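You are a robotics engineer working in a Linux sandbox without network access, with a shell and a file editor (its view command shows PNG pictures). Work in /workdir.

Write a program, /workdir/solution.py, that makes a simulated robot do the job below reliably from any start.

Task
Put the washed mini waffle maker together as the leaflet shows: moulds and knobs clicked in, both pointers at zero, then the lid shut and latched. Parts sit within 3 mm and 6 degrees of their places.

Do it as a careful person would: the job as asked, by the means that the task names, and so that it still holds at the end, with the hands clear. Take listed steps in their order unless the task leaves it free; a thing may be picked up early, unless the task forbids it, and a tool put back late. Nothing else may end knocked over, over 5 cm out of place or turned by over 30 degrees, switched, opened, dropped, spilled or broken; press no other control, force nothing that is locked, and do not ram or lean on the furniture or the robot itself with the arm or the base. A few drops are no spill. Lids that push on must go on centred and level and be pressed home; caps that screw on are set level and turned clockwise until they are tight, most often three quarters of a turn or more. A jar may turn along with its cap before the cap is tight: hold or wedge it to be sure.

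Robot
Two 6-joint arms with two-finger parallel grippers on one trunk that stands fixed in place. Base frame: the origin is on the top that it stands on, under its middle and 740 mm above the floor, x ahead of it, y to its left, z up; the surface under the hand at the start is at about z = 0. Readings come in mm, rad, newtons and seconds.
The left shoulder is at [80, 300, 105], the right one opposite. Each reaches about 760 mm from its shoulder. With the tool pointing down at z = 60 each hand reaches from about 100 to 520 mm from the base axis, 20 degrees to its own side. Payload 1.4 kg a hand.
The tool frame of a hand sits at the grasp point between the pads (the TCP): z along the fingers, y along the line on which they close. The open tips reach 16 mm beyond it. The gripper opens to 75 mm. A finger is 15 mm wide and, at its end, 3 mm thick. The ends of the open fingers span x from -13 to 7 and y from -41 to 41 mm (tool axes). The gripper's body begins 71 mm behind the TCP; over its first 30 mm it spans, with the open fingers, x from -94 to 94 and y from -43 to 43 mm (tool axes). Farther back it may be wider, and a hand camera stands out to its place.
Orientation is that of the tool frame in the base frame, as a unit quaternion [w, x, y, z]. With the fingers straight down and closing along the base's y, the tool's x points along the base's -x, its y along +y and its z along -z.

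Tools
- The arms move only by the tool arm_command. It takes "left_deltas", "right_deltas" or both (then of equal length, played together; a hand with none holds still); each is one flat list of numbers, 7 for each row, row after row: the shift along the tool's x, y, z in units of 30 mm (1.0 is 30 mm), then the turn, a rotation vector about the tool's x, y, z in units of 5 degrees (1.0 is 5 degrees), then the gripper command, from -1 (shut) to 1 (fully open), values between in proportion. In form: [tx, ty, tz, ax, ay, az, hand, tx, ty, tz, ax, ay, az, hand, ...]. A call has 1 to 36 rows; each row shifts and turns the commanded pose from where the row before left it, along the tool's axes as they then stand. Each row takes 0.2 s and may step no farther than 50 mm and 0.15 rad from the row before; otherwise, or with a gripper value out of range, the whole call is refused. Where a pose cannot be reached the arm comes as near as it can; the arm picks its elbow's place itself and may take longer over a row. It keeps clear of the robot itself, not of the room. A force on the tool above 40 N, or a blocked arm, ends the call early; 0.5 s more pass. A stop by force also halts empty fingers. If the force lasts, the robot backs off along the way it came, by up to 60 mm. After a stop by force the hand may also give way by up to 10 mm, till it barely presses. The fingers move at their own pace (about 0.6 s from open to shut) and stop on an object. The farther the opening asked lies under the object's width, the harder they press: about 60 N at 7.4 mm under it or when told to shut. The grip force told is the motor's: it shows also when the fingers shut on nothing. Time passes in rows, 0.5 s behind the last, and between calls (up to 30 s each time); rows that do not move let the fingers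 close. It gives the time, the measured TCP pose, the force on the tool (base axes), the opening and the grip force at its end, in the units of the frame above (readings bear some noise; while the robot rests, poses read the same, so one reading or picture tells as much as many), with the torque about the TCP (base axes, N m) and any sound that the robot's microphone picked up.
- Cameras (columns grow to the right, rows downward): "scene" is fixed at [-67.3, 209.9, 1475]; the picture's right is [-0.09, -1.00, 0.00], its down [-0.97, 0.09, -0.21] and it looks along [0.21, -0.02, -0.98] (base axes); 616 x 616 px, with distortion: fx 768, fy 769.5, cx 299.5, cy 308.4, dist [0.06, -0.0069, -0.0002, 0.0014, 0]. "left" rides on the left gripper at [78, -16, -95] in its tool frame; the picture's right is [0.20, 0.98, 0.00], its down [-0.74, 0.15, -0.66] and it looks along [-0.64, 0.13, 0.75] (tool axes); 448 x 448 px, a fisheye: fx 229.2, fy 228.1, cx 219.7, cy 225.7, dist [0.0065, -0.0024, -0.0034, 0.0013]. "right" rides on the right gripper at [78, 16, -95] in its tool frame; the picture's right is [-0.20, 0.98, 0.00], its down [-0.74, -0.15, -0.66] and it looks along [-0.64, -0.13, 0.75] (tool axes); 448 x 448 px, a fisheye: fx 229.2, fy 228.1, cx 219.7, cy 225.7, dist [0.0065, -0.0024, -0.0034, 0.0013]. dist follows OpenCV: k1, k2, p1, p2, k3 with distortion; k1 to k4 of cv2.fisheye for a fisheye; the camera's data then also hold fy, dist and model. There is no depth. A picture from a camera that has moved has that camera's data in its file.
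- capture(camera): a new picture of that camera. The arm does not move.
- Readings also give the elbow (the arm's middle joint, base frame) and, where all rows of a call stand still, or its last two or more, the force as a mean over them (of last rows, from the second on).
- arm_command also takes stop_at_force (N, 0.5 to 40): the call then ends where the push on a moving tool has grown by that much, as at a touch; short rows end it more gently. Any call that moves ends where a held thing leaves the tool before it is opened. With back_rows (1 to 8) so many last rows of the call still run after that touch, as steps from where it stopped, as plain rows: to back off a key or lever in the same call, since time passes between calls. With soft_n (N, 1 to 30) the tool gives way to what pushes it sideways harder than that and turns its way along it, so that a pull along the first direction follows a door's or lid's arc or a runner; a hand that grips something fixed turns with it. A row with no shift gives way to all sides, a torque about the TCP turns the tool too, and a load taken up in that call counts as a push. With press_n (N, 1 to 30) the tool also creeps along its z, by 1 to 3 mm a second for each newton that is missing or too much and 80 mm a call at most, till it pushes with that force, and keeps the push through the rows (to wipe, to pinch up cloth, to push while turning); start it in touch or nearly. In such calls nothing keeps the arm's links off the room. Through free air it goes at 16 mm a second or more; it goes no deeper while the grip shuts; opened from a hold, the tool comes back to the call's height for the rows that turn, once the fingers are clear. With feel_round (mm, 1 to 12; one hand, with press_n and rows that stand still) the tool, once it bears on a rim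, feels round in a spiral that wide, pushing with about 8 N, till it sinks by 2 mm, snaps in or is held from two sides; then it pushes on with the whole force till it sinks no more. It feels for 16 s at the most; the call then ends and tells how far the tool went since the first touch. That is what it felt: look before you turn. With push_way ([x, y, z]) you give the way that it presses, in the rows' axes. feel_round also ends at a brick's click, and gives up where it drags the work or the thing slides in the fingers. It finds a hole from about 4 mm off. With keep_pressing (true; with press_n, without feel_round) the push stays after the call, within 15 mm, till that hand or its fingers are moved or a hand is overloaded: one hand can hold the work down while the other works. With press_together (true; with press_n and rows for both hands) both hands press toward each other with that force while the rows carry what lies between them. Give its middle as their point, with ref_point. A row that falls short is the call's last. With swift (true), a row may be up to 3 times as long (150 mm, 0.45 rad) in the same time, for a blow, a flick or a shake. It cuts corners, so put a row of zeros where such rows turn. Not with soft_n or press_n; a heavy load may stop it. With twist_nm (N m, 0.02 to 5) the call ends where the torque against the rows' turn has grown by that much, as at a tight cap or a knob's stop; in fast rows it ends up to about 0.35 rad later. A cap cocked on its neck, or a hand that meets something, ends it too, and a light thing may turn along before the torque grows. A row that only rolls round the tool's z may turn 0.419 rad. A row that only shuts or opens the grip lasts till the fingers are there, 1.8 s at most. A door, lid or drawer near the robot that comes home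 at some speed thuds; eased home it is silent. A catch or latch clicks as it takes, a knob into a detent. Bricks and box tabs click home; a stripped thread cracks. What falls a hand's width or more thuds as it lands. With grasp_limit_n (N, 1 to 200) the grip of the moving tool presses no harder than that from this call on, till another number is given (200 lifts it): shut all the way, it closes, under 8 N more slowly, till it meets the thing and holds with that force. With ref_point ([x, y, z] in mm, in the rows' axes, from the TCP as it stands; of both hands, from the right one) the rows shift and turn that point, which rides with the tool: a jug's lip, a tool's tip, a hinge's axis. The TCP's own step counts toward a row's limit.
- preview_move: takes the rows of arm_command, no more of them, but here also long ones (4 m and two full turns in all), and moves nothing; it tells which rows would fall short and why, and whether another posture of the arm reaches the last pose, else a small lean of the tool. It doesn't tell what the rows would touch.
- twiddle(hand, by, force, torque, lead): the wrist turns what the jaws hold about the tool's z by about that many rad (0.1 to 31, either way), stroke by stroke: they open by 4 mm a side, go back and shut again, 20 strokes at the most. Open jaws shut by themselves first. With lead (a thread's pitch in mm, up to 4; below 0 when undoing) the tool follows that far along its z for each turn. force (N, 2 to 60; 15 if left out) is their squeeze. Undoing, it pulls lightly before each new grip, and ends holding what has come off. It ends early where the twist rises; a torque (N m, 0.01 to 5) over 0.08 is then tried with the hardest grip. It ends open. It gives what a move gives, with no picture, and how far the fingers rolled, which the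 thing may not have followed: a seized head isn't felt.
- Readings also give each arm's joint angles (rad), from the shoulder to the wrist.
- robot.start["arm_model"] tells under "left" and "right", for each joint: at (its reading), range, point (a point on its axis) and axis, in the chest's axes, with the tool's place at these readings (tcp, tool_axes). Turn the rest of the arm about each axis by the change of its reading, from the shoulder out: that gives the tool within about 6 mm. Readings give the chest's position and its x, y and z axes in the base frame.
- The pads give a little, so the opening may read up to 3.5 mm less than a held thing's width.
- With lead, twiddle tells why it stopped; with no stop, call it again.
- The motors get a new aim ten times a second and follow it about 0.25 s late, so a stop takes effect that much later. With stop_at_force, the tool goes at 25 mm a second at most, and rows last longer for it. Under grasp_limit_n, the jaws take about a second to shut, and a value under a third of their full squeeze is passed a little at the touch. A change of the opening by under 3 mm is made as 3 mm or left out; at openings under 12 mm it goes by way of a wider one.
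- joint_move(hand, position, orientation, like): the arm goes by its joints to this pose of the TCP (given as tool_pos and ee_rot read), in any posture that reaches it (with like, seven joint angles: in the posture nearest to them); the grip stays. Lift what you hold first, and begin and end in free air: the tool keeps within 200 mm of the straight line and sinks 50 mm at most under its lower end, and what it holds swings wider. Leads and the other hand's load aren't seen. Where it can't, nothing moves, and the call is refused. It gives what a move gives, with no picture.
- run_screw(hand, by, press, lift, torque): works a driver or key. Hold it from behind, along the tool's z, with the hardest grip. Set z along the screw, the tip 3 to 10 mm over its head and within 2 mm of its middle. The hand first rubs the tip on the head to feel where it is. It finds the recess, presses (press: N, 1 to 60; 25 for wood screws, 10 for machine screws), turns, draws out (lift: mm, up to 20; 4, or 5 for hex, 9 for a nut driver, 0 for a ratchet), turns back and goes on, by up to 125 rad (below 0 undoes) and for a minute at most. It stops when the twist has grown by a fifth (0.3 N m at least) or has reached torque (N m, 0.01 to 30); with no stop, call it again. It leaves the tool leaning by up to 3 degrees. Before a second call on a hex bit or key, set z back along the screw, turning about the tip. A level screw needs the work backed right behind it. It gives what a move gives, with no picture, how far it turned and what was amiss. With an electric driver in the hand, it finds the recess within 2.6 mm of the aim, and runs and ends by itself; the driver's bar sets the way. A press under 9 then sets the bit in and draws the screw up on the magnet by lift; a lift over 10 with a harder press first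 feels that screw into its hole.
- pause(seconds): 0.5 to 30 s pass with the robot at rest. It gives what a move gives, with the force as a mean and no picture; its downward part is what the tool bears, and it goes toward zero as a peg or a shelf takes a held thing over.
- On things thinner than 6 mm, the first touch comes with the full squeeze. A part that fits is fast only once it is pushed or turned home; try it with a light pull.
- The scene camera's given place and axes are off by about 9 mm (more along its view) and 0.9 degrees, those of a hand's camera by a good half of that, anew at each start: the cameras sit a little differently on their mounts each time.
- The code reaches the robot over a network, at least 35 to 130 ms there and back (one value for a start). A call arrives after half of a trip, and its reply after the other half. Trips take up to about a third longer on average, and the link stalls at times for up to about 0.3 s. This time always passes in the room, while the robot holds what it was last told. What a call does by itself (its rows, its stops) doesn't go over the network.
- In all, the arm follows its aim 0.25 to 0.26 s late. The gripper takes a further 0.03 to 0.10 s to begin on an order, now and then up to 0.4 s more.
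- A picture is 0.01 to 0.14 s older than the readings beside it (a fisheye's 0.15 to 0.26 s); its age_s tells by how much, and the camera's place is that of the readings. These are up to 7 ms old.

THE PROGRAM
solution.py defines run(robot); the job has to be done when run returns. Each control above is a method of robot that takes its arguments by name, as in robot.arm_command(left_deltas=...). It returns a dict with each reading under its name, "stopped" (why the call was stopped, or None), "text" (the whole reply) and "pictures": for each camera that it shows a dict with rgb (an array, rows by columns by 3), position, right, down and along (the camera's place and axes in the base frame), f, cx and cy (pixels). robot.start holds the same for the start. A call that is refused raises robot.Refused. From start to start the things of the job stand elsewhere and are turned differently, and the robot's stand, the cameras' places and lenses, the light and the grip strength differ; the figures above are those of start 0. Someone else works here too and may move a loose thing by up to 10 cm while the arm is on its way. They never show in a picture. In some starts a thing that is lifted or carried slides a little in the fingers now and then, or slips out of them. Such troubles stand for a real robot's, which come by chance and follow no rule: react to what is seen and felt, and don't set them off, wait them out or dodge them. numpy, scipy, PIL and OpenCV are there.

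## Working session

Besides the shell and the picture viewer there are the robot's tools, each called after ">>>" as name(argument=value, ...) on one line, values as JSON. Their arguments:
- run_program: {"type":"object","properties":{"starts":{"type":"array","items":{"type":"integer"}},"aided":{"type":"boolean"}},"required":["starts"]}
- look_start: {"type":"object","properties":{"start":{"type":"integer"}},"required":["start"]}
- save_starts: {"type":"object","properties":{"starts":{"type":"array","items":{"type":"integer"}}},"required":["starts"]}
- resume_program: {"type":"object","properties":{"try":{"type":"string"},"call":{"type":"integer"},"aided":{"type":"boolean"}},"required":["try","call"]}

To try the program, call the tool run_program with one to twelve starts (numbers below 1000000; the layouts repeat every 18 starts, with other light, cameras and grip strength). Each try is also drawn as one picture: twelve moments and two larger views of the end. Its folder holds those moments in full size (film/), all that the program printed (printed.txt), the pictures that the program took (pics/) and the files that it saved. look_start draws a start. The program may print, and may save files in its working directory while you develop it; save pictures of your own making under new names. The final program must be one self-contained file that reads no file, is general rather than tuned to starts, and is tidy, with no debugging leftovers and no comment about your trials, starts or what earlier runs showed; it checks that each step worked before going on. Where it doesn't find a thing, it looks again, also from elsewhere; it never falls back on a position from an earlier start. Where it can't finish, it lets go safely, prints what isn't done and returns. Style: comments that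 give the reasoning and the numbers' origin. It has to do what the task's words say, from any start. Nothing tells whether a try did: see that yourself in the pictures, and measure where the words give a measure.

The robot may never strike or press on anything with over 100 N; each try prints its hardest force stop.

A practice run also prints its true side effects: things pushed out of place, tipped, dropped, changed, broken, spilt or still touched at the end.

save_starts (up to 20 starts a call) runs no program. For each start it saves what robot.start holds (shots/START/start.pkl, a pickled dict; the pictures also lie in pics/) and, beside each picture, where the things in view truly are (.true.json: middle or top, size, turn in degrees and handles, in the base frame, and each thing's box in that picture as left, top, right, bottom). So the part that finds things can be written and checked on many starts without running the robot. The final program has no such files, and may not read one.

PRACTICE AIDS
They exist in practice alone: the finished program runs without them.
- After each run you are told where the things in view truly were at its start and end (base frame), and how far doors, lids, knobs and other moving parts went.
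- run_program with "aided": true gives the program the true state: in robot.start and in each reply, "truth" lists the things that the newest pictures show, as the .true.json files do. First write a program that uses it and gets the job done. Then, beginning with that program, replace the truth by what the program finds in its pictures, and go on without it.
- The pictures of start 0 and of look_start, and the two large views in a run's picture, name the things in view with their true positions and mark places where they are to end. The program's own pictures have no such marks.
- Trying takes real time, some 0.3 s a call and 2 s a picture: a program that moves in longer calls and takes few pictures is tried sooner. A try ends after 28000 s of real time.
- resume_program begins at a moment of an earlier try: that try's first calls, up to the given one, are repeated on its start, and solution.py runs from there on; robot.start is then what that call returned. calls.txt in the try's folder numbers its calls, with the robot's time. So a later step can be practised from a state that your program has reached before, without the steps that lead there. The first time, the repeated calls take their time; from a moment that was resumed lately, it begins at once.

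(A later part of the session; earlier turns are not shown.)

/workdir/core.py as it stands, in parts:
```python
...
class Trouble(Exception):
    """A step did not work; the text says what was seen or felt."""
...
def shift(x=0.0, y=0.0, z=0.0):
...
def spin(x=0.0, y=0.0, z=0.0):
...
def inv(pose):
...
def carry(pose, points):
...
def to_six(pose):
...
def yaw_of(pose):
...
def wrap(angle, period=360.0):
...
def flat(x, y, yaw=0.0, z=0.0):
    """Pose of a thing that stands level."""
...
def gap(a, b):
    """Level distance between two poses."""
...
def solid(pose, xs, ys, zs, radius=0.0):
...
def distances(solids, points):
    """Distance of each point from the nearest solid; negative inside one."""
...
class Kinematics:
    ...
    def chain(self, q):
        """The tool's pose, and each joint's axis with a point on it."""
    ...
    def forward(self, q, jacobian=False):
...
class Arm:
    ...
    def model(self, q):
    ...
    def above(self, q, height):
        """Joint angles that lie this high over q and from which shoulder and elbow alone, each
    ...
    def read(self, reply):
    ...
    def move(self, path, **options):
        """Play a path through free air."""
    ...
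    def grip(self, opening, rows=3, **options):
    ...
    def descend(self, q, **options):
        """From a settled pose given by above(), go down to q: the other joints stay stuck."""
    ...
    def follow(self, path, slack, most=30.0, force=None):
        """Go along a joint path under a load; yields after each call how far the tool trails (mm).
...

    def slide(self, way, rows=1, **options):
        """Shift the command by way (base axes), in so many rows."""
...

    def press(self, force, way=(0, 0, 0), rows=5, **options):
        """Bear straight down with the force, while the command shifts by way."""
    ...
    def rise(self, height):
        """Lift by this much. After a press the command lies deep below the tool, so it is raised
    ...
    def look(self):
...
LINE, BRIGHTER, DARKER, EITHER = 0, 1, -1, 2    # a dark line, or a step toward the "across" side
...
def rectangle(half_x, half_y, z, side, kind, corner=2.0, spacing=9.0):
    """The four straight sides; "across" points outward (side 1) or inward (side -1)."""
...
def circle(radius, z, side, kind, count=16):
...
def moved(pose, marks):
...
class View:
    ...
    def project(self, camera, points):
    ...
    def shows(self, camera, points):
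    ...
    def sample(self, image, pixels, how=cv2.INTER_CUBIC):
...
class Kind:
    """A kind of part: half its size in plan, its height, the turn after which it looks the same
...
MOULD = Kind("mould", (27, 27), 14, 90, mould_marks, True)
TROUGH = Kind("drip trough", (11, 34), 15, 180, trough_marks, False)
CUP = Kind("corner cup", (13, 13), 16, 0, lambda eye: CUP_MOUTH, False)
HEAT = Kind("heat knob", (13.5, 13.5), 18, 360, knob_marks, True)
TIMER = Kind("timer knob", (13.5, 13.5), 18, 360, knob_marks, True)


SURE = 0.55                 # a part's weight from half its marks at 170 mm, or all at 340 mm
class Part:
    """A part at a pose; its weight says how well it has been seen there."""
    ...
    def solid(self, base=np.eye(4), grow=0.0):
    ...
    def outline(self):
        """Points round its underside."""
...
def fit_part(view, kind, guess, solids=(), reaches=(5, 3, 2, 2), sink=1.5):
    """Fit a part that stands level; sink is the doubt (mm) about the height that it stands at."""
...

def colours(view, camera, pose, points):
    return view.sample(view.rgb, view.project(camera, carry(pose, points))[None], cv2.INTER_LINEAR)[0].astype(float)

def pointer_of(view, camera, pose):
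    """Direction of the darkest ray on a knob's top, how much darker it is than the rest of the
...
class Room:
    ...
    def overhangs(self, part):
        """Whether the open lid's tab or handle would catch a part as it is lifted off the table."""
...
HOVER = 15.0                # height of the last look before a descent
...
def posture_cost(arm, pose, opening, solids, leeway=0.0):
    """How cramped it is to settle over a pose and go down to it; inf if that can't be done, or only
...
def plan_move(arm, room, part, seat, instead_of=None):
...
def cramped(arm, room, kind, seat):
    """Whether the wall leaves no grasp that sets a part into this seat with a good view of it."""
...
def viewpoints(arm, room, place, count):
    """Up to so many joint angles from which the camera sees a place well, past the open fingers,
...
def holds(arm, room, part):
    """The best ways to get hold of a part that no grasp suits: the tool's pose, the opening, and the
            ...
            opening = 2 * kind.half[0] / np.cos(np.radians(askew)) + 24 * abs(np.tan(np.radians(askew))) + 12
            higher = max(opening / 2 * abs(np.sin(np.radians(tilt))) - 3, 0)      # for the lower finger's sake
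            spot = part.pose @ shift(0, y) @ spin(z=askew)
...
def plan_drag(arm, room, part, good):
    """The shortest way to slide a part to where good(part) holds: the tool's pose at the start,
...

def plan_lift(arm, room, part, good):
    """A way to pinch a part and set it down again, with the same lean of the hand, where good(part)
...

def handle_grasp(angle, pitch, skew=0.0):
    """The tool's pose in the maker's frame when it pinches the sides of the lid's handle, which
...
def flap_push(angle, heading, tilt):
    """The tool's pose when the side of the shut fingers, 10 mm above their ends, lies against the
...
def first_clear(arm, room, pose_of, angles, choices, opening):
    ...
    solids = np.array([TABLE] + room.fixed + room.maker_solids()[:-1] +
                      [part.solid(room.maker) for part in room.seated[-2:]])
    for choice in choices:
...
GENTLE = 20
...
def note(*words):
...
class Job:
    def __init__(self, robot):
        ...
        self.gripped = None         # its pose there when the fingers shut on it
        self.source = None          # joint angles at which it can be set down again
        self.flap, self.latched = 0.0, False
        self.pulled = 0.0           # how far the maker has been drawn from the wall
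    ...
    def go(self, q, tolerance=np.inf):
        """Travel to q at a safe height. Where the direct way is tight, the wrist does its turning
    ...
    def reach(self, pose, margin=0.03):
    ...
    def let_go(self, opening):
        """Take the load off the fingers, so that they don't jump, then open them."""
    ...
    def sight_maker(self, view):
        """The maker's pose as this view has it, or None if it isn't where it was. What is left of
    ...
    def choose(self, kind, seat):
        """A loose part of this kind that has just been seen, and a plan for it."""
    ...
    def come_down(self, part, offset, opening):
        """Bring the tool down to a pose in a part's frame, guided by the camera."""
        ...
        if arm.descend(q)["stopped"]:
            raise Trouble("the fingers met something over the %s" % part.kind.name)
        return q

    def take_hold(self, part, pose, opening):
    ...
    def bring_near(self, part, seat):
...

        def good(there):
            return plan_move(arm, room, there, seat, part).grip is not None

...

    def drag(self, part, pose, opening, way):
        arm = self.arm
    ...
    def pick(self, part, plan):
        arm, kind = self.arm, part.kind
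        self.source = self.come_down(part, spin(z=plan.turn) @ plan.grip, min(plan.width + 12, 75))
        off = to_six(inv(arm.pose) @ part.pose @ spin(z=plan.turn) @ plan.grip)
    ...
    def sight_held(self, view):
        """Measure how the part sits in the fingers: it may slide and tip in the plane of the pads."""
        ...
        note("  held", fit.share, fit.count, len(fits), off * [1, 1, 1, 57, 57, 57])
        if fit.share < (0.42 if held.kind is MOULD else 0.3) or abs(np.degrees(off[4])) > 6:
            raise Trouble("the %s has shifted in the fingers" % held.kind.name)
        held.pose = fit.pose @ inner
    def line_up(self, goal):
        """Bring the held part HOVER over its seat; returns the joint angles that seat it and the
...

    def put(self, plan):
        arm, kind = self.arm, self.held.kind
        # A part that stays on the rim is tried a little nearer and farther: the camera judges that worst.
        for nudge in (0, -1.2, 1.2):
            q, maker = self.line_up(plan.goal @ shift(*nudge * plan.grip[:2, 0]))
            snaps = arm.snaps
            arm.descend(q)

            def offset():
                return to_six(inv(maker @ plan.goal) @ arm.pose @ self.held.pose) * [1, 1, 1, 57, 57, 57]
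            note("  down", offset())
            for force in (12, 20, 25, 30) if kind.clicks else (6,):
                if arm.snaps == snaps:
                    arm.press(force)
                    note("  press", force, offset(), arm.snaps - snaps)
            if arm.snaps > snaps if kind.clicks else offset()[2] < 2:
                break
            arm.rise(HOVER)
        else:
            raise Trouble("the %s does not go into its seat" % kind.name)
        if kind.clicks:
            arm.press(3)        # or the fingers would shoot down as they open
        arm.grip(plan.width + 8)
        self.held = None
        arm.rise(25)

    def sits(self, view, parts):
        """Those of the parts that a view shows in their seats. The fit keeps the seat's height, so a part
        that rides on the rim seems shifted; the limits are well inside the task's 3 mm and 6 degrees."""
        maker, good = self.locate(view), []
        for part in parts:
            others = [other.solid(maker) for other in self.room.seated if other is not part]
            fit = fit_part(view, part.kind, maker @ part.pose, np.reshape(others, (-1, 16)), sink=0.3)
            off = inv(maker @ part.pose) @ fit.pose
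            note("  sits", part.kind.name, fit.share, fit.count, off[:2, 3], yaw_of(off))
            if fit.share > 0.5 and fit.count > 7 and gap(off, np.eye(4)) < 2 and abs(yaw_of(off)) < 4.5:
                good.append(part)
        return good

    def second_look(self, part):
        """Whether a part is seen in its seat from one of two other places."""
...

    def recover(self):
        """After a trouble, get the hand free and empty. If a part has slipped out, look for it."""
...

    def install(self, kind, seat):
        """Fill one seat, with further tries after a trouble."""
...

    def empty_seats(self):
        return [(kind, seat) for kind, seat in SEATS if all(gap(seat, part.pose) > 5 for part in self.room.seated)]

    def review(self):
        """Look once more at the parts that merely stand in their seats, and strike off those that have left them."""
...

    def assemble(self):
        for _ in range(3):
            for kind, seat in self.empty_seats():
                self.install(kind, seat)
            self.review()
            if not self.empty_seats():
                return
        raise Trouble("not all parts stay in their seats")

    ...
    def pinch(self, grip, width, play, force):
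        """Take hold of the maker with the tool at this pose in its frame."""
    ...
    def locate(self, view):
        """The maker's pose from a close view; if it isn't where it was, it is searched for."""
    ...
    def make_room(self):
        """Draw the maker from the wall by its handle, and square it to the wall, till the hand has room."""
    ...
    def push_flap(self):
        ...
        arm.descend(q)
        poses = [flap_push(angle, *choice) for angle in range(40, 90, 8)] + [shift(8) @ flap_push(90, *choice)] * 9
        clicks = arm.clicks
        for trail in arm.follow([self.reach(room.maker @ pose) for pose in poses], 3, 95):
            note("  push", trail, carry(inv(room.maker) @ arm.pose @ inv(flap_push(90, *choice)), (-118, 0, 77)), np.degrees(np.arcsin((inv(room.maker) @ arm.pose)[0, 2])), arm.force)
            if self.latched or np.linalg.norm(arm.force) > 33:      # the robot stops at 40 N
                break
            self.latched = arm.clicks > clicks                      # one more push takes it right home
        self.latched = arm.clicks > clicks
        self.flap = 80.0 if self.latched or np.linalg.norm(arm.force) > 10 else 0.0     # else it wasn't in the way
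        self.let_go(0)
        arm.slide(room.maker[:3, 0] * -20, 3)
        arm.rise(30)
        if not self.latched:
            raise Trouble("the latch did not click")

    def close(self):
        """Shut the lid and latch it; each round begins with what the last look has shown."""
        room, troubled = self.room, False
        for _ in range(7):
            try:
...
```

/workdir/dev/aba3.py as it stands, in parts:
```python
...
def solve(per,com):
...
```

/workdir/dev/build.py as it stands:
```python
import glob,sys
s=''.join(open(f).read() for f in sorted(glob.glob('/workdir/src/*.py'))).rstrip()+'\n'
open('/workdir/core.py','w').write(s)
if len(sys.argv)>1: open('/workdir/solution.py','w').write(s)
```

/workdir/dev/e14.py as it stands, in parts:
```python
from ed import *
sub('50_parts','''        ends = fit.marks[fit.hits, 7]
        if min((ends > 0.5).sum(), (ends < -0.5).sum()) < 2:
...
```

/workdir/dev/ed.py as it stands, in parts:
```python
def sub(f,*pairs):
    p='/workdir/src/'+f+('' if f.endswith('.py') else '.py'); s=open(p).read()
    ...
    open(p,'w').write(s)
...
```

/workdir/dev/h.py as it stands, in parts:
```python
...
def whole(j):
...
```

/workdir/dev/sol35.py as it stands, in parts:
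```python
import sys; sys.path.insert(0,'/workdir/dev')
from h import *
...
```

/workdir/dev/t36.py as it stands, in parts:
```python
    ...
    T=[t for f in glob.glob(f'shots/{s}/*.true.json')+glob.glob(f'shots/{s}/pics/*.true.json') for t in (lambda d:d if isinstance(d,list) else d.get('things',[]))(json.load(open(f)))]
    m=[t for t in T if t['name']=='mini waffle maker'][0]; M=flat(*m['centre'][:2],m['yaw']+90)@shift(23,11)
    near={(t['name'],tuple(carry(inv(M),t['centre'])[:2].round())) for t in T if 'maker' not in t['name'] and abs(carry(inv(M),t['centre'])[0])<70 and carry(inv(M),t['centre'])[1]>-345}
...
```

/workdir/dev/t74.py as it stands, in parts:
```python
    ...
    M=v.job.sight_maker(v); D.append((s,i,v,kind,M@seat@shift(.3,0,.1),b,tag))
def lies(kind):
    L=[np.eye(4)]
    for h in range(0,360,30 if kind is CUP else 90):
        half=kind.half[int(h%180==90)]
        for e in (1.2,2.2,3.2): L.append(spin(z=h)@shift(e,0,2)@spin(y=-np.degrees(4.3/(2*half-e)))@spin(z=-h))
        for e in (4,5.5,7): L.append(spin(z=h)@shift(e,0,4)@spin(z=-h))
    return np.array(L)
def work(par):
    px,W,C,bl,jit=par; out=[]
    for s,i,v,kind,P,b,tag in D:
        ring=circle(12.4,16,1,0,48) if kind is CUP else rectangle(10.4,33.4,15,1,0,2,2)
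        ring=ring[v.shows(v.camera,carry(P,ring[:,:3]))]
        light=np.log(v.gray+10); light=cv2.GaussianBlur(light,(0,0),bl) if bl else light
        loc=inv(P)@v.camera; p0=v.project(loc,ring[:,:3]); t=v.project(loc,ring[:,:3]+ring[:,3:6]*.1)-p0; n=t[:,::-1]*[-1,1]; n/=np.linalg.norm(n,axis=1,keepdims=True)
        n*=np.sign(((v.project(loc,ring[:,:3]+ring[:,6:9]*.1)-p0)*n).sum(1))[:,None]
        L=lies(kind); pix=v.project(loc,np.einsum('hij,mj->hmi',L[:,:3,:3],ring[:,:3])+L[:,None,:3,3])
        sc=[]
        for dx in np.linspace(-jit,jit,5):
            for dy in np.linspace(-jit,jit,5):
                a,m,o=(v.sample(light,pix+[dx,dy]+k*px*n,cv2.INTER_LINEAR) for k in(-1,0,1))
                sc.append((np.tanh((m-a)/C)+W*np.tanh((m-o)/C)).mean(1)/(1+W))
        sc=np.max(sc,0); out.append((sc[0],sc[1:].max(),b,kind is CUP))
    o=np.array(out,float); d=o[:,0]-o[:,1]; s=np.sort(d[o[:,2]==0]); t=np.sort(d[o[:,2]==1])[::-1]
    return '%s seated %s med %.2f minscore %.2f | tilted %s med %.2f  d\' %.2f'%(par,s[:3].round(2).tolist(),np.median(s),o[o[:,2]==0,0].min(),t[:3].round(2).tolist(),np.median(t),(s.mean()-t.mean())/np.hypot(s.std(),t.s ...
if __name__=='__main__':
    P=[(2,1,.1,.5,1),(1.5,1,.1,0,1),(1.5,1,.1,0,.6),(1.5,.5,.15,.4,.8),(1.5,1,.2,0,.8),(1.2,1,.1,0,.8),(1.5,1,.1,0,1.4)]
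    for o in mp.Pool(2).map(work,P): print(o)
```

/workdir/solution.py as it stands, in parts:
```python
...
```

View /workdir/v/a.png

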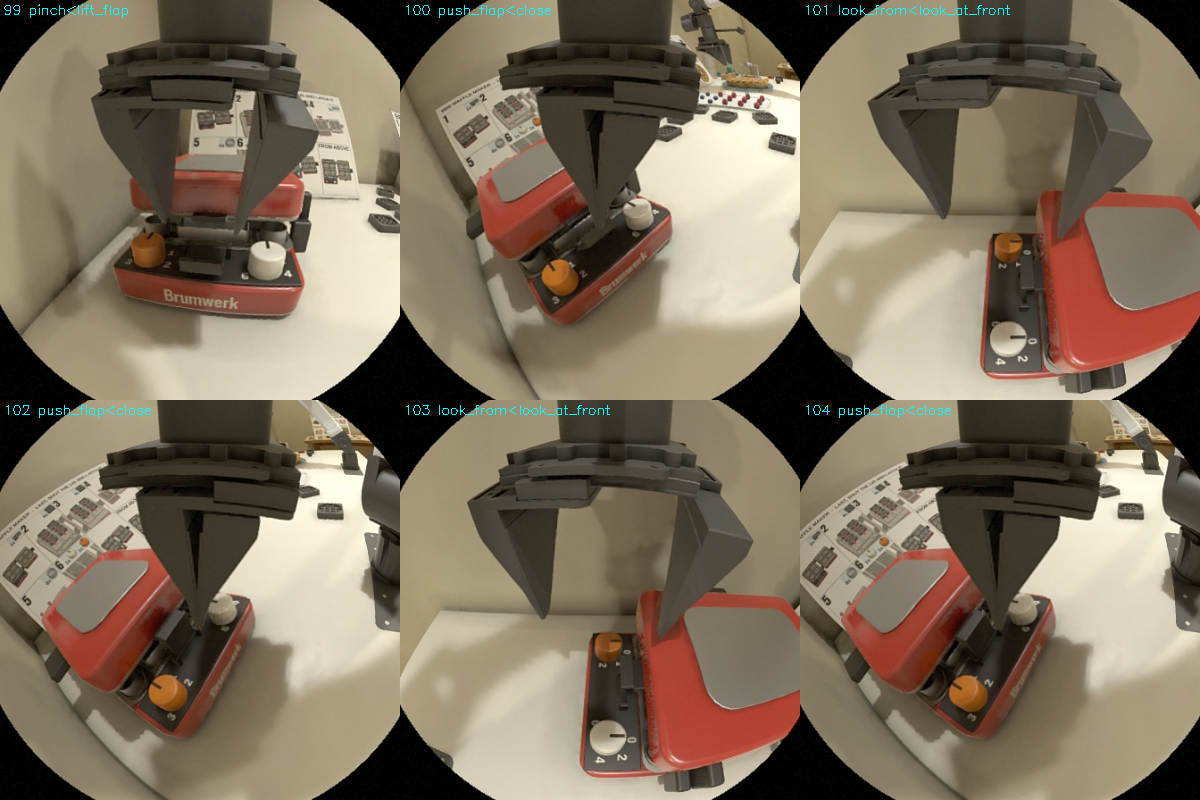

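```bash
cd /workdir && awk '$1>=596 && $1<=610' runs/038_start69/notes.txt | cut -c1-150; sed -n '600,606p' runs/038_start69/calls.txt | cut -c1-260; grep -n -i -E "latch|lid" runs/038_start69/printed.txt | head
```

```text
596 p106   push 4.64 [-116.1   -0.5   74.9] 1.50 [-15.2   0.3   5.9]
597 p106   push 4.63 [-116.2   -0.5   74.9] 1.18 [-15.8  -0.8   6.1]
598 p106   push 4.63 [-116.2   -0.5   74.9] 1.18 [-14.6   0.4   5. ]
599 p106   push 4.52 [-116.1   -0.5   74.8] 1.00 [-15.7   0.    6.1]
600 p106   push 4.41 [-116.    -0.5   74.8] 0.84 [-14.5   0.1   5.6]
601 p106   push 3.08 [-114.6   -0.5   75. ] 0.89 [-14.2   1.4   5.4]
602 p106   push 2.51 [-114.    -0.5   75.3] 0.98 [-13.2   0.3   6.3]
603 p106   SOUND ['heard: click']
609 p106 TROUBLE the latch did not click
600 1100.6 s arm_command
601 1101.8 s arm_command
602 1102.9 s arm_command
603 1103.8 s arm_command
604 1105.0 s arm_command
605 1106.1 s arm_command
606 1107.1 s arm_command
1:Trying again: the latch did not click
2:Trying again: the latch did not click
3:Trying again: the latch did not click
4:Trying again: the latch did not click
5:Trying again: the latch did not click
6:Stopped: the lid could not be shut and latched
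```

```bash
cd /workdir; for s in 69 60 65; do echo == $s; grep -E "knobs|TROUBLE the latch" runs/038_start$s/notes.txt | cut -c1-120; done
```

```text
== 69
378 p98   knobs 0.90 66 2 [-0.3 -0.1  0.4  0.   0.  -0.2]
380 p99   knobs 0.92 76 8 [ 2.1 -0.5  0.5  0.1  0.  -0.4]
402 p100   knobs 0.87 66 6 [-0.7 -0.8  0.  -0.  -0.   0.6]
448 p100 TROUBLE the latch did not click
452 p101   knobs 0.88 64 8 [-1.2  0.3  0.   0.   0.   0.1]
455 p102   knobs 0.85 47 5 [ 1.1 -0.6 -0.1 -0.   0.  -0.2]
502 p102 TROUBLE the latch did not click
507 p103   knobs 0.88 63 7 [-1.3  0.8  0.2  0.   0.   0.2]
510 p104   knobs 0.85 47 7 [ 1.1 -0.5 -0.2 -0.  -0.  -0.2]
556 p104 TROUBLE the latch did not click
561 p105   knobs 0.85 62 2 [-0.9  0.8  0.2  0.   0.   0.3]
564 p106   knobs 0.87 47 5 [ 1.1 -0.9 -0.4 -0.  -0.  -0.2]
609 p106 TROUBLE the latch did not click
614 p107   knobs 0.88 64 6 [-1.4  0.5  0.4  0.   0.  -0. ]
617 p108   knobs 0.85 47 5 [ 1.5 -0.3 -0.4 -0.   0.  -0.1]
663 p108 TROUBLE the latch did not click
== 60
417 p103   knobs 0.90 66 6 [ 0.5  1.   0.7  0.1  0.1 -0.1]
419 p104   knobs 0.89 73 2 [ 1.7 -0.2  0.6  0.1  0.  -0.1]
442 p105   knobs 0.90 52 9 [-1.1  0.6  0.8  0.1  0.   0.2]
== 65
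378 p90   knobs 0.90 66 7 [-0.2  1.9  0.6  0.   0.  -0.1]
381 p91   knobs 0.82 67 4 [ 1.3  0.5  0.4  0.1 -0.  -0.3]
403 p92   knobs 0.93 53 17 [-0.8 -0.4  0.6  0.2  0.   0.1]
```

```bash
cd /workdir && cp -r src src_bak_038 && cat > /tmp/e1.py <<'EOF'
import sys; sys.path.insert(0,'/workdir/dev')
from ed import *
# ---- arm: creep, lean
sub('20_arm','''    def slide(self, way, rows=1, **options):''','''    def creep(self, way, turn):
        """Shift the tool by a few millimetres in the level, or turn it by a few degrees about the vertical.
        Only the foot's joint and the wrist's pitch and roll move, which leaves the height alone.
        Their command runs ahead, step by step, till friction gives and the readings follow."""
        start, joints = self.pose, [0, 3, 5]
        weight = np.array([1, 1, 40.0])         # 40 mm: a part's corner
        jacobian = self.kin.forward(self.q + self.offsets, True)[1][np.ix_([0, 1, 5], joints)] * weight[:, None]
        wanted = np.r_[way, np.radians(turn)] * weight
        for _ in range(10):
            left = wanted - np.r_[(self.pose - start)[:2, 3], np.radians(yaw_of(self.pose @ inv(start)))] * weight
            note("    creep", left, self.pose[2, 3] - start[2, 3])
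            if left @ wanted < 0.15 * wanted @ wanted:
                return
            step = np.zeros(6)
            step[joints] = np.linalg.solve(jacobian, left * min(1, 2.5 / np.linalg.norm(left)))
            self.move([self.q_aim + step] * 2)

    def slide(self, way, rows=1, **options):''')
# ---- parts: rim light
sub('50_parts','''def colours(view, camera, pose, points):''','''def lies(kind):
    """The ways in which a steel part may lie, in its seat's frame: first flat in it; then off to a side,
    with one edge up on the rim; and farther off, flat on the rim, which stands 4 mm over the seat's floor."""
    poses = [np.eye(4)]
    for heading in range(0, 360, 30 if kind.round else 90):
        span = 2 * kind.half[int(heading % 180 == 90)]
        ways = [shift(off, 0, 2) @ spin(y=-np.degrees(4.3 / (span - off))) for off in (1.2, 2.2, 3.2)]
        poses += [spin(z=heading) @ way @ spin(z=-heading) for way in ways + [shift(off, 0, 4) for off in (4, 5.5, 7)]]
    return np.array(poses)


def rim_light(view, camera, kind, poses):
    """How well the bright line of a steel part's rim shows where each of the poses has it (-1 to 1),
    and what share of the rim is in view. The picture may be off by a pixel as a whole."""
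    ring = moved(poses[0], RIM_LINES[kind])
    seen = view.shows(camera, ring[:, :3])
    if not seen.any():
        return np.zeros(len(poses)), 0.0
    here, ahead = (view.project(camera, ring[seen, :3] + step * ring[seen, 3:6]) for step in (0, 0.1))
    across = (ahead - here)[:, ::-1] * [-1, 1]
    across *= 1.5 / np.linalg.norm(across, axis=1, keepdims=True)       # pixels: just beside the line
    pixels = view.project(camera, np.array([carry(pose, RIM_LINES[kind][seen, :3]) for pose in poses]))
    light, scores = np.log(view.gray + 10), []
    for jitter in itertools.product(np.linspace(-1, 1, 5), repeat=2):
        left, line, right = (view.sample(light, pixels + jitter + side * across, cv2.INTER_LINEAR) for side in (-1, 0, 1))
        scores.append((np.tanh((line - left) / 0.1) + np.tanh((line - right) / 0.1)).mean(1) / 2)
    return np.max(scores, 0), seen.mean()


def colours(view, camera, pose, points):''','''TIMER = Kind("timer knob", (13.5, 13.5), 18, 360, knob_marks, True)

''','''TIMER = Kind("timer knob", (13.5, 13.5), 18, 360, knob_marks, True)
RIM_LINES = {TROUGH: rectangle(10.4, 33.4, 15, 1, LINE, 2, 2), CUP: circle(12.4, 16, 1, LINE, 48)}
''')
# ---- plan: free spot
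between('70_plan','def plan_lift(','def handle_grasp(','''def free_spot(arm, room, held, opening, without=None):
    """A pose of the tool at which the held part stands on a free and handy spot of the table, or None."""
    solids, things = room.solids(without), room.things(without)
    for space, radius, azimuth in itertools.product((30, 18, 8), (300, 350, 250, 400, 200, 450), range(-10, -76, -8)):
        options = []
        for yaw in range(0, 360, 15):
            there = Part(held.kind, flat(*arm.foot, azimuth) @ flat(radius, 0, yaw))
            if there.pose[1, 3] > room.rightmost - 10 and distances(things, there.outline() + [0, 0, 5]).min() > space:
                options.append((posture_cost(arm, there.pose @ inv(held.pose), opening, solids), yaw, there.pose))
        if options and min(options)[0] < 30:
            return min(options)[2] @ inv(held.pose)
    return None


''')
sub('70_plan','''            higher = max(opening / 2 * abs(np.sin(np.radians(tilt))) - 3, 0)      # for the lower finger's sake''',
'''            higher = max(opening / 2 * abs(np.sin(np.radians(tilt))) - 3, -1.5)     # for the lower finger's sake''',
'''[part.solid(room.maker) for part in room.seated[-2:]])''','''[part.solid(room.maker) for part in room.seated if part.kind.period == 360])''')
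# ---- job
sub('80_job','''        self.source = None          # joint angles at which it can be set down again
''','','''        self.source = self.come_down(part, spin''','''        self.come_down(part, spin''','''            raise Trouble("the fingers met something over the %s" % part.kind.name)
        return q
''','''            raise Trouble("the fingers met something over the %s" % part.kind.name)
''')
between('80_job','''
        def good(there):''','''    def drag(self''','''        if part.kind is not MOULD and not room.overhangs(part):
            for pose, opening, squared in holds(arm, room, part)[:3]:
                held = Part(part.kind, inv(pose) @ squared)
                if free_spot(arm, room, held, 2 * part.kind.half[0] + 12) is not None:
                    self.take_hold(part, pose, opening)
                    self.held, self.gripped = held, held.pose
                    room.loose.remove(part)
                    self.put_back()
                    return True
        drag = plan_drag(arm, room, part, lambda there: plan_move(arm, room, there, seat, part).grip is not None)
        if drag:
            self.drag(part, *drag)
        return bool(drag)

''')
between('80_job','''    def put(self, plan):''','''    def recover(self):''','''    def put(self, plan):
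        """Lower the held part into its seat, press it home if it clicks, and let go. A steel part is
        not pressed: that would only push the soft hand aside."""
        arm, kind = self.arm, self.held.kind
        # A part that stays on the rim is tried a little nearer and farther: the camera judges that worst.
        for nudge in (0, -1.2, 1.2):
            q, maker = self.line_up(plan.goal @ shift(*nudge * plan.grip[:2, 0]))
            snaps = arm.snaps
            arm.descend(q)

            def offset():
                return to_six(inv(maker @ plan.goal) @ arm.pose @ self.held.pose) * [1, 1, 1, 57, 57, 57]
            note("  down", offset())
            if offset()[2] > 7.5:       # the rim is 4 mm high, and the parts are guided to about 1.5
                raise Trouble("the %s stays %.0f mm over its seat" % (kind.name, offset()[2]))
            if not kind.clicks:
                break
            for force in (12, 20, 25, 30):
                if arm.snaps == snaps:
                    arm.press(force)
                    note("  press", force, offset(), arm.snaps - snaps)
            arm.press(3)        # or the fingers would shoot down as they open
            if arm.snaps > snaps:
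                break
            arm.rise(HOVER)
        else:
            raise Trouble("the %s does not go into its seat" % kind.name)
        self.release(plan.width + 8)

    def release(self, opening):
        self.arm.grip(opening)
        self.held = None
        self.arm.rise(25)

    def close_views(self, part):
        """Views of a part in the maker, each with the part's seat as it shows there: the first from where
        the hand is, if that is over it, then from other sides."""
        arm, room = self.arm, self.room
        over = gap(arm.pose, room.maker @ part.pose) < 20
        for q in itertools.chain([None] * over, viewpoints(arm, room, (room.maker @ part.pose)[:3, 3], 3 - over)):
            if q is not None:
                arm.opening = 75
                self.go(q)
            view = arm.look()
            yield view, self.locate(view) @ part.pose

    def lie_of(self, part):
        """How a steel part lies in its seat's frame, or None if it isn't seen there. The rim of a tilted
        part is only some two pixels off, so a doubtful view is followed by others."""
        poses, total, weight = lies(part.kind), 0, 1e-6
        for view, seat in self.close_views(part):
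            scores, share = rim_light(view, inv(seat) @ view.camera, part.kind, poses)
            total, weight = total + scores * share, weight + share
            note("  lie", share, scores[0], scores[1:].max(), poses[1 + scores[1:].argmax()][:3, 3])
            if total[0] > 0.35 * weight and total[0] - total[1:].max() > 0.1:
                return poses[0]
        if np.max(total) < 0.3 * max(weight, 1):
            return None
        return poses[np.argmax(total - np.r_[0.02 * weight, np.zeros(len(poses) - 1)])]

    def reading_of(self, knob):
        """How far a seated knob's pointer is from zero (degrees): the mean of two views if the first is not near it."""
        turns = []
        for view, seat in self.close_views(knob):
            turn = wrap(pointer_of(view, view.camera, seat)[0])
            fit = fit_part(view, knob.kind, seat @ spin(z=turn), sink=0.3)
            note("  reading", fit.share, fit.count, turn, to_six(inv(seat) @ fit.pose) * [1, 1, 1, 57, 57, 57])
            if fit.share > 0.5 and fit.count > 15:
                turns.append(yaw_of(inv(seat) @ fit.pose))
                if len(turns) == 2 or abs(turns[0]) < 2:
                    break
        if not turns:
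            raise Trouble("the %s is not seen on its shaft" % knob.kind.name)
        return np.mean(turns)

    def true_up(self, part):
        """See that a knob points to zero, or that a steel part lies flat in its seat. If not, take hold
        of it where it is and ease it there. A steel part that won't go in is taken out again."""
        arm, room, kind = self.arm, self.room, part.kind
        for tries_left in range(5, -1, -1):
            lie = spin(z=self.reading_of(part)) if kind.clicks else self.lie_of(part)
            if lie is not None and lie[2, 3] == 0 and abs(yaw_of(lie)) < 3 + 2 * (tries_left < 3):     # the task allows 6
                return
            here = part.pose if lie is None else part.pose @ flat(*lie[:2, 3], yaw_of(lie))
            plan = plan_move(arm, room, Part(kind, room.maker @ here), part.pose)
            if plan.grip is None:
                break
            if not kind.clicks:     # after a trouble it is then set aside, or looked for
                self.held, self.gripped = Part(kind, inv(plan.grip)), inv(plan.grip)
            self.pinch(here @ spin(z=plan.turn) @ plan.grip, plan.width, 10, 2 * GENTLE if kind.clicks else GENTLE)
            if lie is None or not tries_left:
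                break
            # The seat's wall stops a tilted part, so it may be moved a little too far.
            way = (room.maker @ part.pose - room.maker @ here)[:2, 3]
            arm.creep(way * max(1, 1.7 / (np.linalg.norm(way) + 1e-6)) * (not kind.clicks), -yaw_of(lie) * kind.clicks)
            self.release(plan.width + 8)
        raise Trouble("the %s does not sit right" % kind.name)

    def put_back(self):
        """Set the held part down on a free spot. It may have slid in the fingers, so the last stretch is felt."""
        arm, held = self.arm, Part(self.held.kind, self.gripped)
        spot = free_spot(arm, self.room, held, min(arm.width + 12, 75))
        if spot is None:
            raise Trouble("there is no room to set the %s down" % held.kind.name)
        note("set down at", spot[:2, 3])
        q = self.reach(spot)
        self.go(arm.above(q, 30), 2)
        if arm.width < held.kind.half[0]:
            raise Trouble("the %s has slipped from the fingers" % held.kind.name)
        arm.descend(arm.above(q, 10))
        arm.press(3, rows=8)
        note("  set", arm.pose[:3, 3] - spot[:3, 3])
        self.room.loose.append(Part(held.kind, spot @ held.pose, 1.0))
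        self.release(min(arm.width + 12, 75))

''')
between('80_job','''    def install(self, kind, seat):''','''    def empty_seats''','''    def install(self, kind, seat, placed=None):
        """Fill one seat, or check the part that has been placed in it, with further tries after a trouble."""
        troubled = False
        for _ in range(7):
            try:
                if troubled:
                    self.recover()
                troubled = False
                if placed is None:
                    if cramped(self.arm, self.room, kind, seat):
                        self.make_room()
                    part, plan = self.choose(kind, seat)
                    if part is None:
                        break
                    note(kind.name, seat[:2, 3], "from", part.pose[:2, 3], "cost", plan.cost, "pitch", np.degrees(np.arccos(-plan.grip[2, 2])))
                    self.pick(part, plan)
                    self.put(plan)
                    placed = Part(kind, plan.goal)
                if kind is not MOULD:       # a mould that has snapped in can't sit wrong
                    self.true_up(placed)
                self.room.seated.append(placed)
                return
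            except Trouble as trouble:
                print("Trying again:", trouble)
                note("TROUBLE", trouble)
                troubled, placed = True, placed if kind.clicks else None
        raise Trouble("a %s could not be put into its seat" % kind.name)

''')
between('80_job','''    def review(self):''',None,'''    def assemble(self):
        """Fill the seats in the leaflet's order; then look once more at the parts that merely stand in theirs."""
        for kind, seat in self.empty_seats():
            self.install(kind, seat)
        for part in [part for part in self.room.seated if not part.kind.clicks]:
            self.room.seated.remove(part)
            self.install(part.kind, part.pose, part)
''')
between('85_lid','''        poses = [flap_push(angle''','''        if not self.latched:
            raise''','''        clicks = arm.clicks
        for trail in arm.follow([self.reach(room.maker @ flap_push(angle, *choice)) for angle in range(40, 90, 8)], 3, 45):
            note("  push", trail, carry(inv(room.maker) @ arm.pose @ inv(flap_push(90, *choice)), (-118, 0, 77)), arm.force)
        # Each joint's command now gains by what that joint lacks, some 1.5 N a call, so the soft wrist keeps its lean.
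        beyond = self.reach(room.maker @ shift(10) @ flap_push(90, *choice))
        for _ in range(30):
            home = arm.clicks > clicks          # one more push takes it right home
            arm.move(list(np.linspace(arm.q_aim, arm.q_aim + 0.7 * (beyond - arm.q), 4)[1:]))
            note("  lean", carry(inv(room.maker) @ arm.pose @ inv(flap_push(90, *choice)), (-118, 0, 77)), np.degrees(np.arcsin((inv(room.maker) @ arm.pose)[0, 2])), arm.force)
            if home or np.linalg.norm(arm.force) > 34 or gap(arm.pose, arm.model(beyond)) < 1.5:    # the robot stops at 40 N
                break
        resisted = np.linalg.norm(arm.force) > 10
        self.let_go(0)
        self.latched = arm.clicks > clicks
        self.flap = 80.0 if self.latched or resisted else 0.0       # else it wasn't in the way
        arm.slide(room.maker[:3, 0] * -20, 3)
        arm.rise(30)
''')
EOF
python /tmp/e1.py && python dev/build.py && python -m pyflakes core.py; cat dev/t72.py | head -40
```

```text
from w import *
core.note=lambda *a:None
for s in (54,60,65,69):
    R=Run('038_start%d'%s); o=''; lastg=None
    for i in range(len(R)):
        if not R.L[i][0].startswith('line_up'): continue
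        v=R[i]; j=v.job; T=v.truth; T=T['things'] if isinstance(T,dict) else T
        if lastg is not None and np.allclose(lastg,j.gripped): continue
        lastg=j.gripped
        m=[t for t in T if 'waffle maker' in t['name'] and 'mini' in t['name']]; P=[t for t in T if t['name']==j.held.kind.name and t['centre'][2]>52]
        if not m or not P: continue
        try: j.sight_held(v)
        except Trouble: pass
        M=j.sight_maker(v)
        if M is None: continue
        Mt=flat(*m[0]['centre'][:2],m[0]['yaw']+90)@shift(23.5,11)
        c=carry(inv(j.arm.pose)@M@inv(Mt),P[0]['centre'])+0
        g=carry(j.gripped,(0,0,j.held.kind.height/2)); e=carry(j.held.pose,(0,0,j.held.kind.height/2))
        o+='%d%s p%.0f true%s est%s t%d; '%(i,j.held.kind.name[0],np.degrees(np.arccos(-j.gripped[2,2])),str((c-g).round().astype(int).tolist()).replace(',',''),str((e-g)[[0,2]].round().astype(int).tolist()).replace(',',''),P[0]['tilt'])
    print(s,o)
python3.13: No module named pyflakes
```

```bash
cd /workdir && cd dev && cat > t75.py <<'EOF'
from t70 import *
for bias in (0,.3):
  o=[]
  for s,i,v,kind,seat,b,tag in cases():
    if (s,i) in((54,65),(54,66)): continue
    M=v.job.sight_maker(v); sc,sh=rim_light(v,inv(M@seat@shift(bias))@v.camera,kind,lies(kind)); o.append((sc[0],sc[0]-sc[1:].max(),b,kind is CUP,tag=='up',sh))
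  o=np.array(o,float); np.set_printoptions(precision=2)
  for c in (1,0):
    for b in (0,1):
        m=(o[:,2]==b)&(o[:,3]==c)&(o[:,4]==1); print(bias,'cup' if c else 'trough','tilt' if b else 'seat',np.sort(o[m,1]),'min0 %.2f best %.2f share %.2f'%(o[m,0].min(),(o[m,0]-np.minimum(o[m,1],0)).min(),o[m,5].min()))
# held
G=np.array([(x,0,z) for x in np.arange(-14,14.1,1) for z in np.arange(-6,14.1,1)])
for run in ['038_start%d'%s for s in (54,60,65,69)]+['037_start%d'%s for s in (54,60,65,68,69)]:
    R=Run(run); out=''
    for i in range(len(R)):
        if not R.L[i][0].startswith('line_up'): continue
        v=R[i]; j=v.job
        if j.held.kind.clicks: continue
        try: j.sight_held(v); e=(j.held.pose-j.gripped)[:3,3]
        except Trouble: e=np.full(3,99.)
        P=np.array([j.held.pose]+[shift(*g)@j.gripped for g in G]); sc,sh=rim_light(v,j.arm.mount,j.held.kind,P); k=sc[1:].argmax(); near=np.linalg.norm(G-e,axis=1)<3
        out+='%d%s e(%.0f %.0f) %.2f b(%.0f %.0f) %.2f n%.2f; '%(i,j.held.kind.name[0],e[0],e[2],sc[0],G[k,0],G[k,2],sc[1+k],sc[1:][near].max() if near.any() else 0)
    print(run,out)
EOF
time python t75.py
```

```text
0 cup seat [-0.06  0.01  0.05  0.1   0.15  0.18  0.18  0.28  0.3   0.3   0.34  0.37  0.38  0.38] min0 0.54 best 0.54 share 1.00
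0 cup tilt [-0.37 -0.34 -0.3  -0.3  -0.26 -0.26 -0.24 -0.23 -0.18 -0.16] min0 0.30 best 0.57 share 1.00
0 trough seat [0.07 0.08 0.15 0.18 0.2  0.24 0.26 0.3  0.31 0.39 0.39] min0 0.67 best 0.67 share 0.92
0 trough tilt [-0.29 -0.11 -0.09 -0.05  0.01] min0 0.30 best 0.39 share 0.82
0.3 cup seat [-0.06  0.01  0.02  0.1   0.14  0.16  0.22  0.31  0.33  0.34  0.35  0.36  0.37  0.38] min0 0.54 best 0.54 share 1.00
0.3 cup tilt [-0.37 -0.35 -0.3  -0.29 -0.26 -0.25 -0.24 -0.22 -0.22 -0.18] min0 0.31 best 0.57 share 1.00
0.3 trough seat [-0.06  0.04  0.13  0.17  0.2   0.22  0.24  0.28  0.31  0.32  0.39] min0 0.48 best 0.54 share 0.92
0.3 trough tilt [-0.24 -0.11 -0.08 -0.06 -0.06] min0 0.33 best 0.39 share 0.83
038_start54 17d e(0 -1) 0.61 b(0 -2) 0.71 n0.71; 18d e(1 -1) 0.64 b(0 -2) 0.76 n0.76; 30d e(0 1) 0.61 b(1 -1) 0.80 n0.80; 31d e(0 0) 0.74 b(0 -1) 0.83 n0.83; 38c e(0 3) 0.10 b(3 14) 0.40 n0.22; 39c e(0 3) 0.29 b(4 -1) 0.40 n0.34; 47c e(-0 -1) 0.37 b(5 -6) 0.48 n0.37; 48c e(-0 -1) 0.49 b(2 -3) 0.53 n0.51; 61c e(-0 -4) 0.54 b(0 -4) 0.71 n0.71; 62c e(-0 -4) 0.62 b(-1 -4) 0.72 n0.72; 70c e(0 1) 0.38 b(6 -6) 0.58 n0.40; 71c e(0 1) 0.45 b(5 -5) 0.68 n0.56; 
038_start60 22d e(-1 1) 0.80 b(6 8) 0.75 n0.73; 23d e(0 1) 0.50 b(1 -1) 0.66 n0.66; 24d e(0 1) 0.66 b(1 -1) 0.71 n0.71; 50c e(0 1) 0.46 b(4 -4) 0.49 n0.47; 51c e(0 1) 0.46 b(3 -2) 0.50 n0.49; 59c e(-0 -1) 0.44 b(3 -5) 0.49 n0.46; 60c e(-0 -1) 0.48 b(3 -6) 0.62 n0.59; 67c e(0 2) -0.05 b(3 1) 0.40 n0.39; 68c e(0 2) -0.05 b(3 2) 0.38 n0.38; 76c e(99 99) 0.11 b(8 -6) 0.53 n0.00; 79c e(0 -0) 0.03 b(3 0) 0.52 n0.52; 80c e(0 3) 0.60 b(3 -1) 0.73 n0.62; 
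038_start65 19d e(-0 -1) 0.47 b(13 6) 0.79 n0.72; 20d e(0 -1) 0.52 b(2 -3) 0.68 n0.68; 28d e(0 1) 0.55 b(2 -2) 0.79 n0.78; 29d e(0 2) 0.58 b(1 -1) 0.81 n0.81; 36c e(0 1) 0.38 b(3 14) 0.40 n0.36; 37c e(0 1) 0.31 b(2 14) 0.53 n0.34; 45c e(0 0) 0.39 b(-8 11) 0.50 n0.42; 46c e(0 0) 0.16 b(4 -5) 0.36 n0.26; 53c e(-0 -2) 0.16 b(4 -2) 0.39 n0.26; 54c e(-0 -3) -0.13 b(-2 5) 0.45 n0.38; 67c e(0 -0) 0.34 b(4 -6) 0.51 n0.41; 68c e(0 -0) 0.40 b(3 -4) 0.69 n0.66; 
038_start69 17d e(-1 -3) 0.13 b(1 -3) 0.69 n0.69; 18d e(-0 -1) 0.57 b(1 -3) 0.68 n0.68; 25d e(0 1) 0.77 b(0 0) 0.84 n0.84; 26d e(0 2) 0.70 b(0 1) 0.84 n0.84; 34c e(-0 -0) 0.54 b(1 -1) 0.51 n0.51; 35c e(-0 -0) 0.50 b(1 -3) 0.51 n0.51; 42c e(-0 -1) 0.23 b(0 14) 0.53 n0.27; 43c e(-0 -2) 0.31 b(0 14) 0.57 n0.39; 53c e(-0 -1) 0.22 b(5 7) 0.40 n0.26; 54c e(0 -0) 0.60 b(3 -4) 0.62 n0.61; 63c e(0 1) 0.23 b(5 -5) 0.36 n0.24; 64c e(0 1) 0.32 b(5 -5) 0.50 n0.39; 
037_start54 61d e(0 2) 0.65 b(1 -1) 0.72 n0.72; 62d e(0 1) 0.45 b(13 11) 0.94 n0.69; 
037_start60 67d e(-1 2) 0.64 b(9 7) 0.80 n0.65; 68d e(0 1) 0.61 b(4 -4) 0.69 n0.64; 77d e(-0 2) 0.87 b(0 0) 0.84 n0.84; 78d e(0 2) 0.84 b(0 2) 0.87 n0.87; 82c e(0 1) 0.19 b(4 13) 0.53 n0.31; 83c e(0 1) 0.36 b(3 14) 0.60 n0.36; 88c e(-0 -1) 0.86 b(-1 0) 0.84 n0.84; 89c e(0 -1) 0.94 b(-2 2) 0.94 n0.94; 90c e(-0 -1) 0.93 b(0 -2) 0.94 n0.94; 91c e(-0 -1) 0.95 b(0 -1) 0.96 n0.96; 92c e(-0 -1) 0.92 b(0 -2) 0.95 n0.95; 93c e(-0 -1) 0.95 b(0 -1) 0.96 n0.96; 97c e(0 1) 0.47 b(6 -6) 0.57 n0.50; 98c e(0 1) 0.46 b(6 -6) 0.63 n0.51; 
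037_start65 71d e(-1 1) 0.49 b(4 -5) 0.76 n0.68; 72d e(0 0) 0.48 b(4 -6) 0.75 n0.70; 76d e(0 2) 0.61 b(2 -1) 0.88 n0.87; 77d e(0 2) 0.67 b(2 -1) 0.90 n0.89; 81c e(0 2) 0.28 b(5 -3) 0.42 n0.30; 82c e(0 2) 0.50 b(1 0) 0.51 n0.51; 87c e(0 2) 0.67 b(0 2) 0.65 n0.65; 88c e(0 2) 0.75 b(1 1) 0.74 n0.74; 98c e(99 99) 0.25 b(3 -2) 0.34 n0.00; 
037_start68 63d e(0 -1) 0.43 b(5 -5) 0.72 n0.58; 64d e(0 -1) 0.41 b(5 -5) 0.73 n0.44; 
037_start69 80d e(-1 -3) 0.22 b(11 10) 0.69 n0.63; 81d e(0 -1) 0.57 b(2 -5) 0.71 n0.69; 
real	0m9.430s
user	0m8.801s
sys	0m0.557s
```

```bash
cd /workdir && cat > /tmp/e2.py <<'EOF'
import sys; sys.path.insert(0,'/workdir/dev')
from ed import *
sub('80_job','''        if fit.share < (0.42 if held.kind is MOULD else 0.3) or abs(np.degrees(off[4])) > 6:
''','''        if (fit.share < (0.42 if held.kind is MOULD else 0.3) or abs(np.degrees(off[4])) > 6 or
                not held.kind.clicks and abs(off[2]) > 3.6):
''')
EOF
python /tmp/e2.py && python dev/build.py && cat > dev/x2.py <<'EOF'
from h import *
def tr(j,part,tag):
    T=j.arm.robot.truth or []; T=T['things'] if isinstance(T,dict) else T
    c=(j.room.maker@part.pose)[:2,3]; P=[t for t in T if t['name']==part.kind.name and t['centre'][2]>30]
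    m=[t['yaw'] for t in T if t['name']=='mini waffle maker']
    if not P: return note('  TRUE',tag,'none')
    t=min(P,key=lambda t:np.hypot(*(np.array(t['centre'][:2])-c))); note('  TRUE',tag,t['centre'],'tilt',t['tilt'],'yaw',t['yaw'],m)
_l,_r,_p=Job.lie_of,Job.reading_of,Job.put
def lie_of(j,p): o=_l(j,p); tr(j,p,'lie %s'%(None if o is None else o[:3,3])); return o
def reading_of(j,p): o=_r(j,p); tr(j,p,'reading %.1f'%o); return o
def put(j,plan):
    g=plan.goal
    if j.held.kind is HEAT: plan.goal=g@spin(z=7 if int(j.room.wall)%2 else -7)
    try: _p(j,plan)
    finally: plan.goal=g
Job.lie_of,Job.reading_of,Job.put=lie_of,reading_of,put
EOF
cat > solution.py <<'EOF'
import sys; sys.path.insert(0,'/workdir/dev')
from x2 import *
def run(robot): session(robot,whole)
EOF
python - <<'EOF'
import ast,builtins
src=open('/workdir/core.py').read(); t=ast.parse(src)
import re
names={n.id for n in ast.walk(t) if isinstance(n,ast.Name) and isinstance(n.ctx,ast.Load)}
defs={n.id for n in ast.walk(t) if isinstance(n,ast.Name) and isinstance(n.ctx,ast.Store)}|{n.name for n in ast.walk(t) if isinstance(n,(ast.FunctionDef,ast.ClassDef))}|{a.arg for a in ast.walk(t) if isinstance(a,ast.arg)}|{a.asname or a.name for a in ast.walk(t) if isinstance(a,ast.alias)}|{h.name for h in ast.walk(t) if isinstance(h,ast.ExceptHandler)}
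print('undefined',names-defs-set(dir(builtins)))
funcs={n.name for n in ast.walk(t) if isinstance(n,ast.FunctionDef)}; attrs={n.attr for n in ast.walk(t) if isinstance(n,ast.Attribute)}
print('unused',funcs-names-attrs)
own={n.attr for n in ast.walk(t) if isinstance(n,ast.Attribute) and isinstance(n.value,ast.Name) and n.value.id in('self','arm','room')}
st={n.attr for n in ast.walk(t) if isinstance(n,ast.Attribute) and isinstance(n.ctx,ast.Store)}
print('attr undefined',own-st-funcs)
EOF
cat > dev/lint.py <<'EOF'
import ast,builtins,sys
t=ast.parse(open(sys.argv[1] if len(sys.argv)>1 else '/workdir/core.py').read()); W=list(ast.walk(t))
names={n.id for n in W if isinstance(n,ast.Name) and isinstance(n.ctx,ast.Load)}
store={n.id for n in W if isinstance(n,ast.Name) and isinstance(n.ctx,ast.Store)}
defs=store|{n.name for n in W if isinstance(n,(ast.FunctionDef,ast.ClassDef))}|{a.arg for a in W if isinstance(a,ast.arg)}|{a.asname or a.name for a in W if isinstance(a,ast.alias)}|{h.name for h in W if isinstance(h,ast.ExceptHandler)}
funcs={n.name for n in W if isinstance(n,ast.FunctionDef)}; attrs={n.attr for n in W if isinstance(n,ast.Attribute) and isinstance(n.ctx,ast.Load)}
own={n.attr for n in W if isinstance(n,ast.Attribute) and isinstance(n.value,ast.Name) and n.value.id in('self','arm','room')}
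st={n.attr for n in W if isinstance(n,ast.Attribute) and isinstance(n.ctx,ast.Store)}
print('undefined',names-defs-set(dir(builtins)),own-st-funcs,'unused',funcs-names-attrs-{'__init__','run'},store-names-{'_'},st-attrs)
for f in W:
    if isinstance(f,ast.FunctionDef):
        N=[n for n in ast.walk(f) if isinstance(n,ast.Name)]; u={n.id for n in N if isinstance(n.ctx,ast.Store)}-{n.id for n in N if isinstance(n.ctx,ast.Load)}-{'_'}
        if u: print(' local unused',f.name,u)
EOF
python dev/lint.py
```

```text
undefined set()
unused {'__init__', 'run'}
attr undefined set()
undefined set() set() unused set() set() {'reply'}
```

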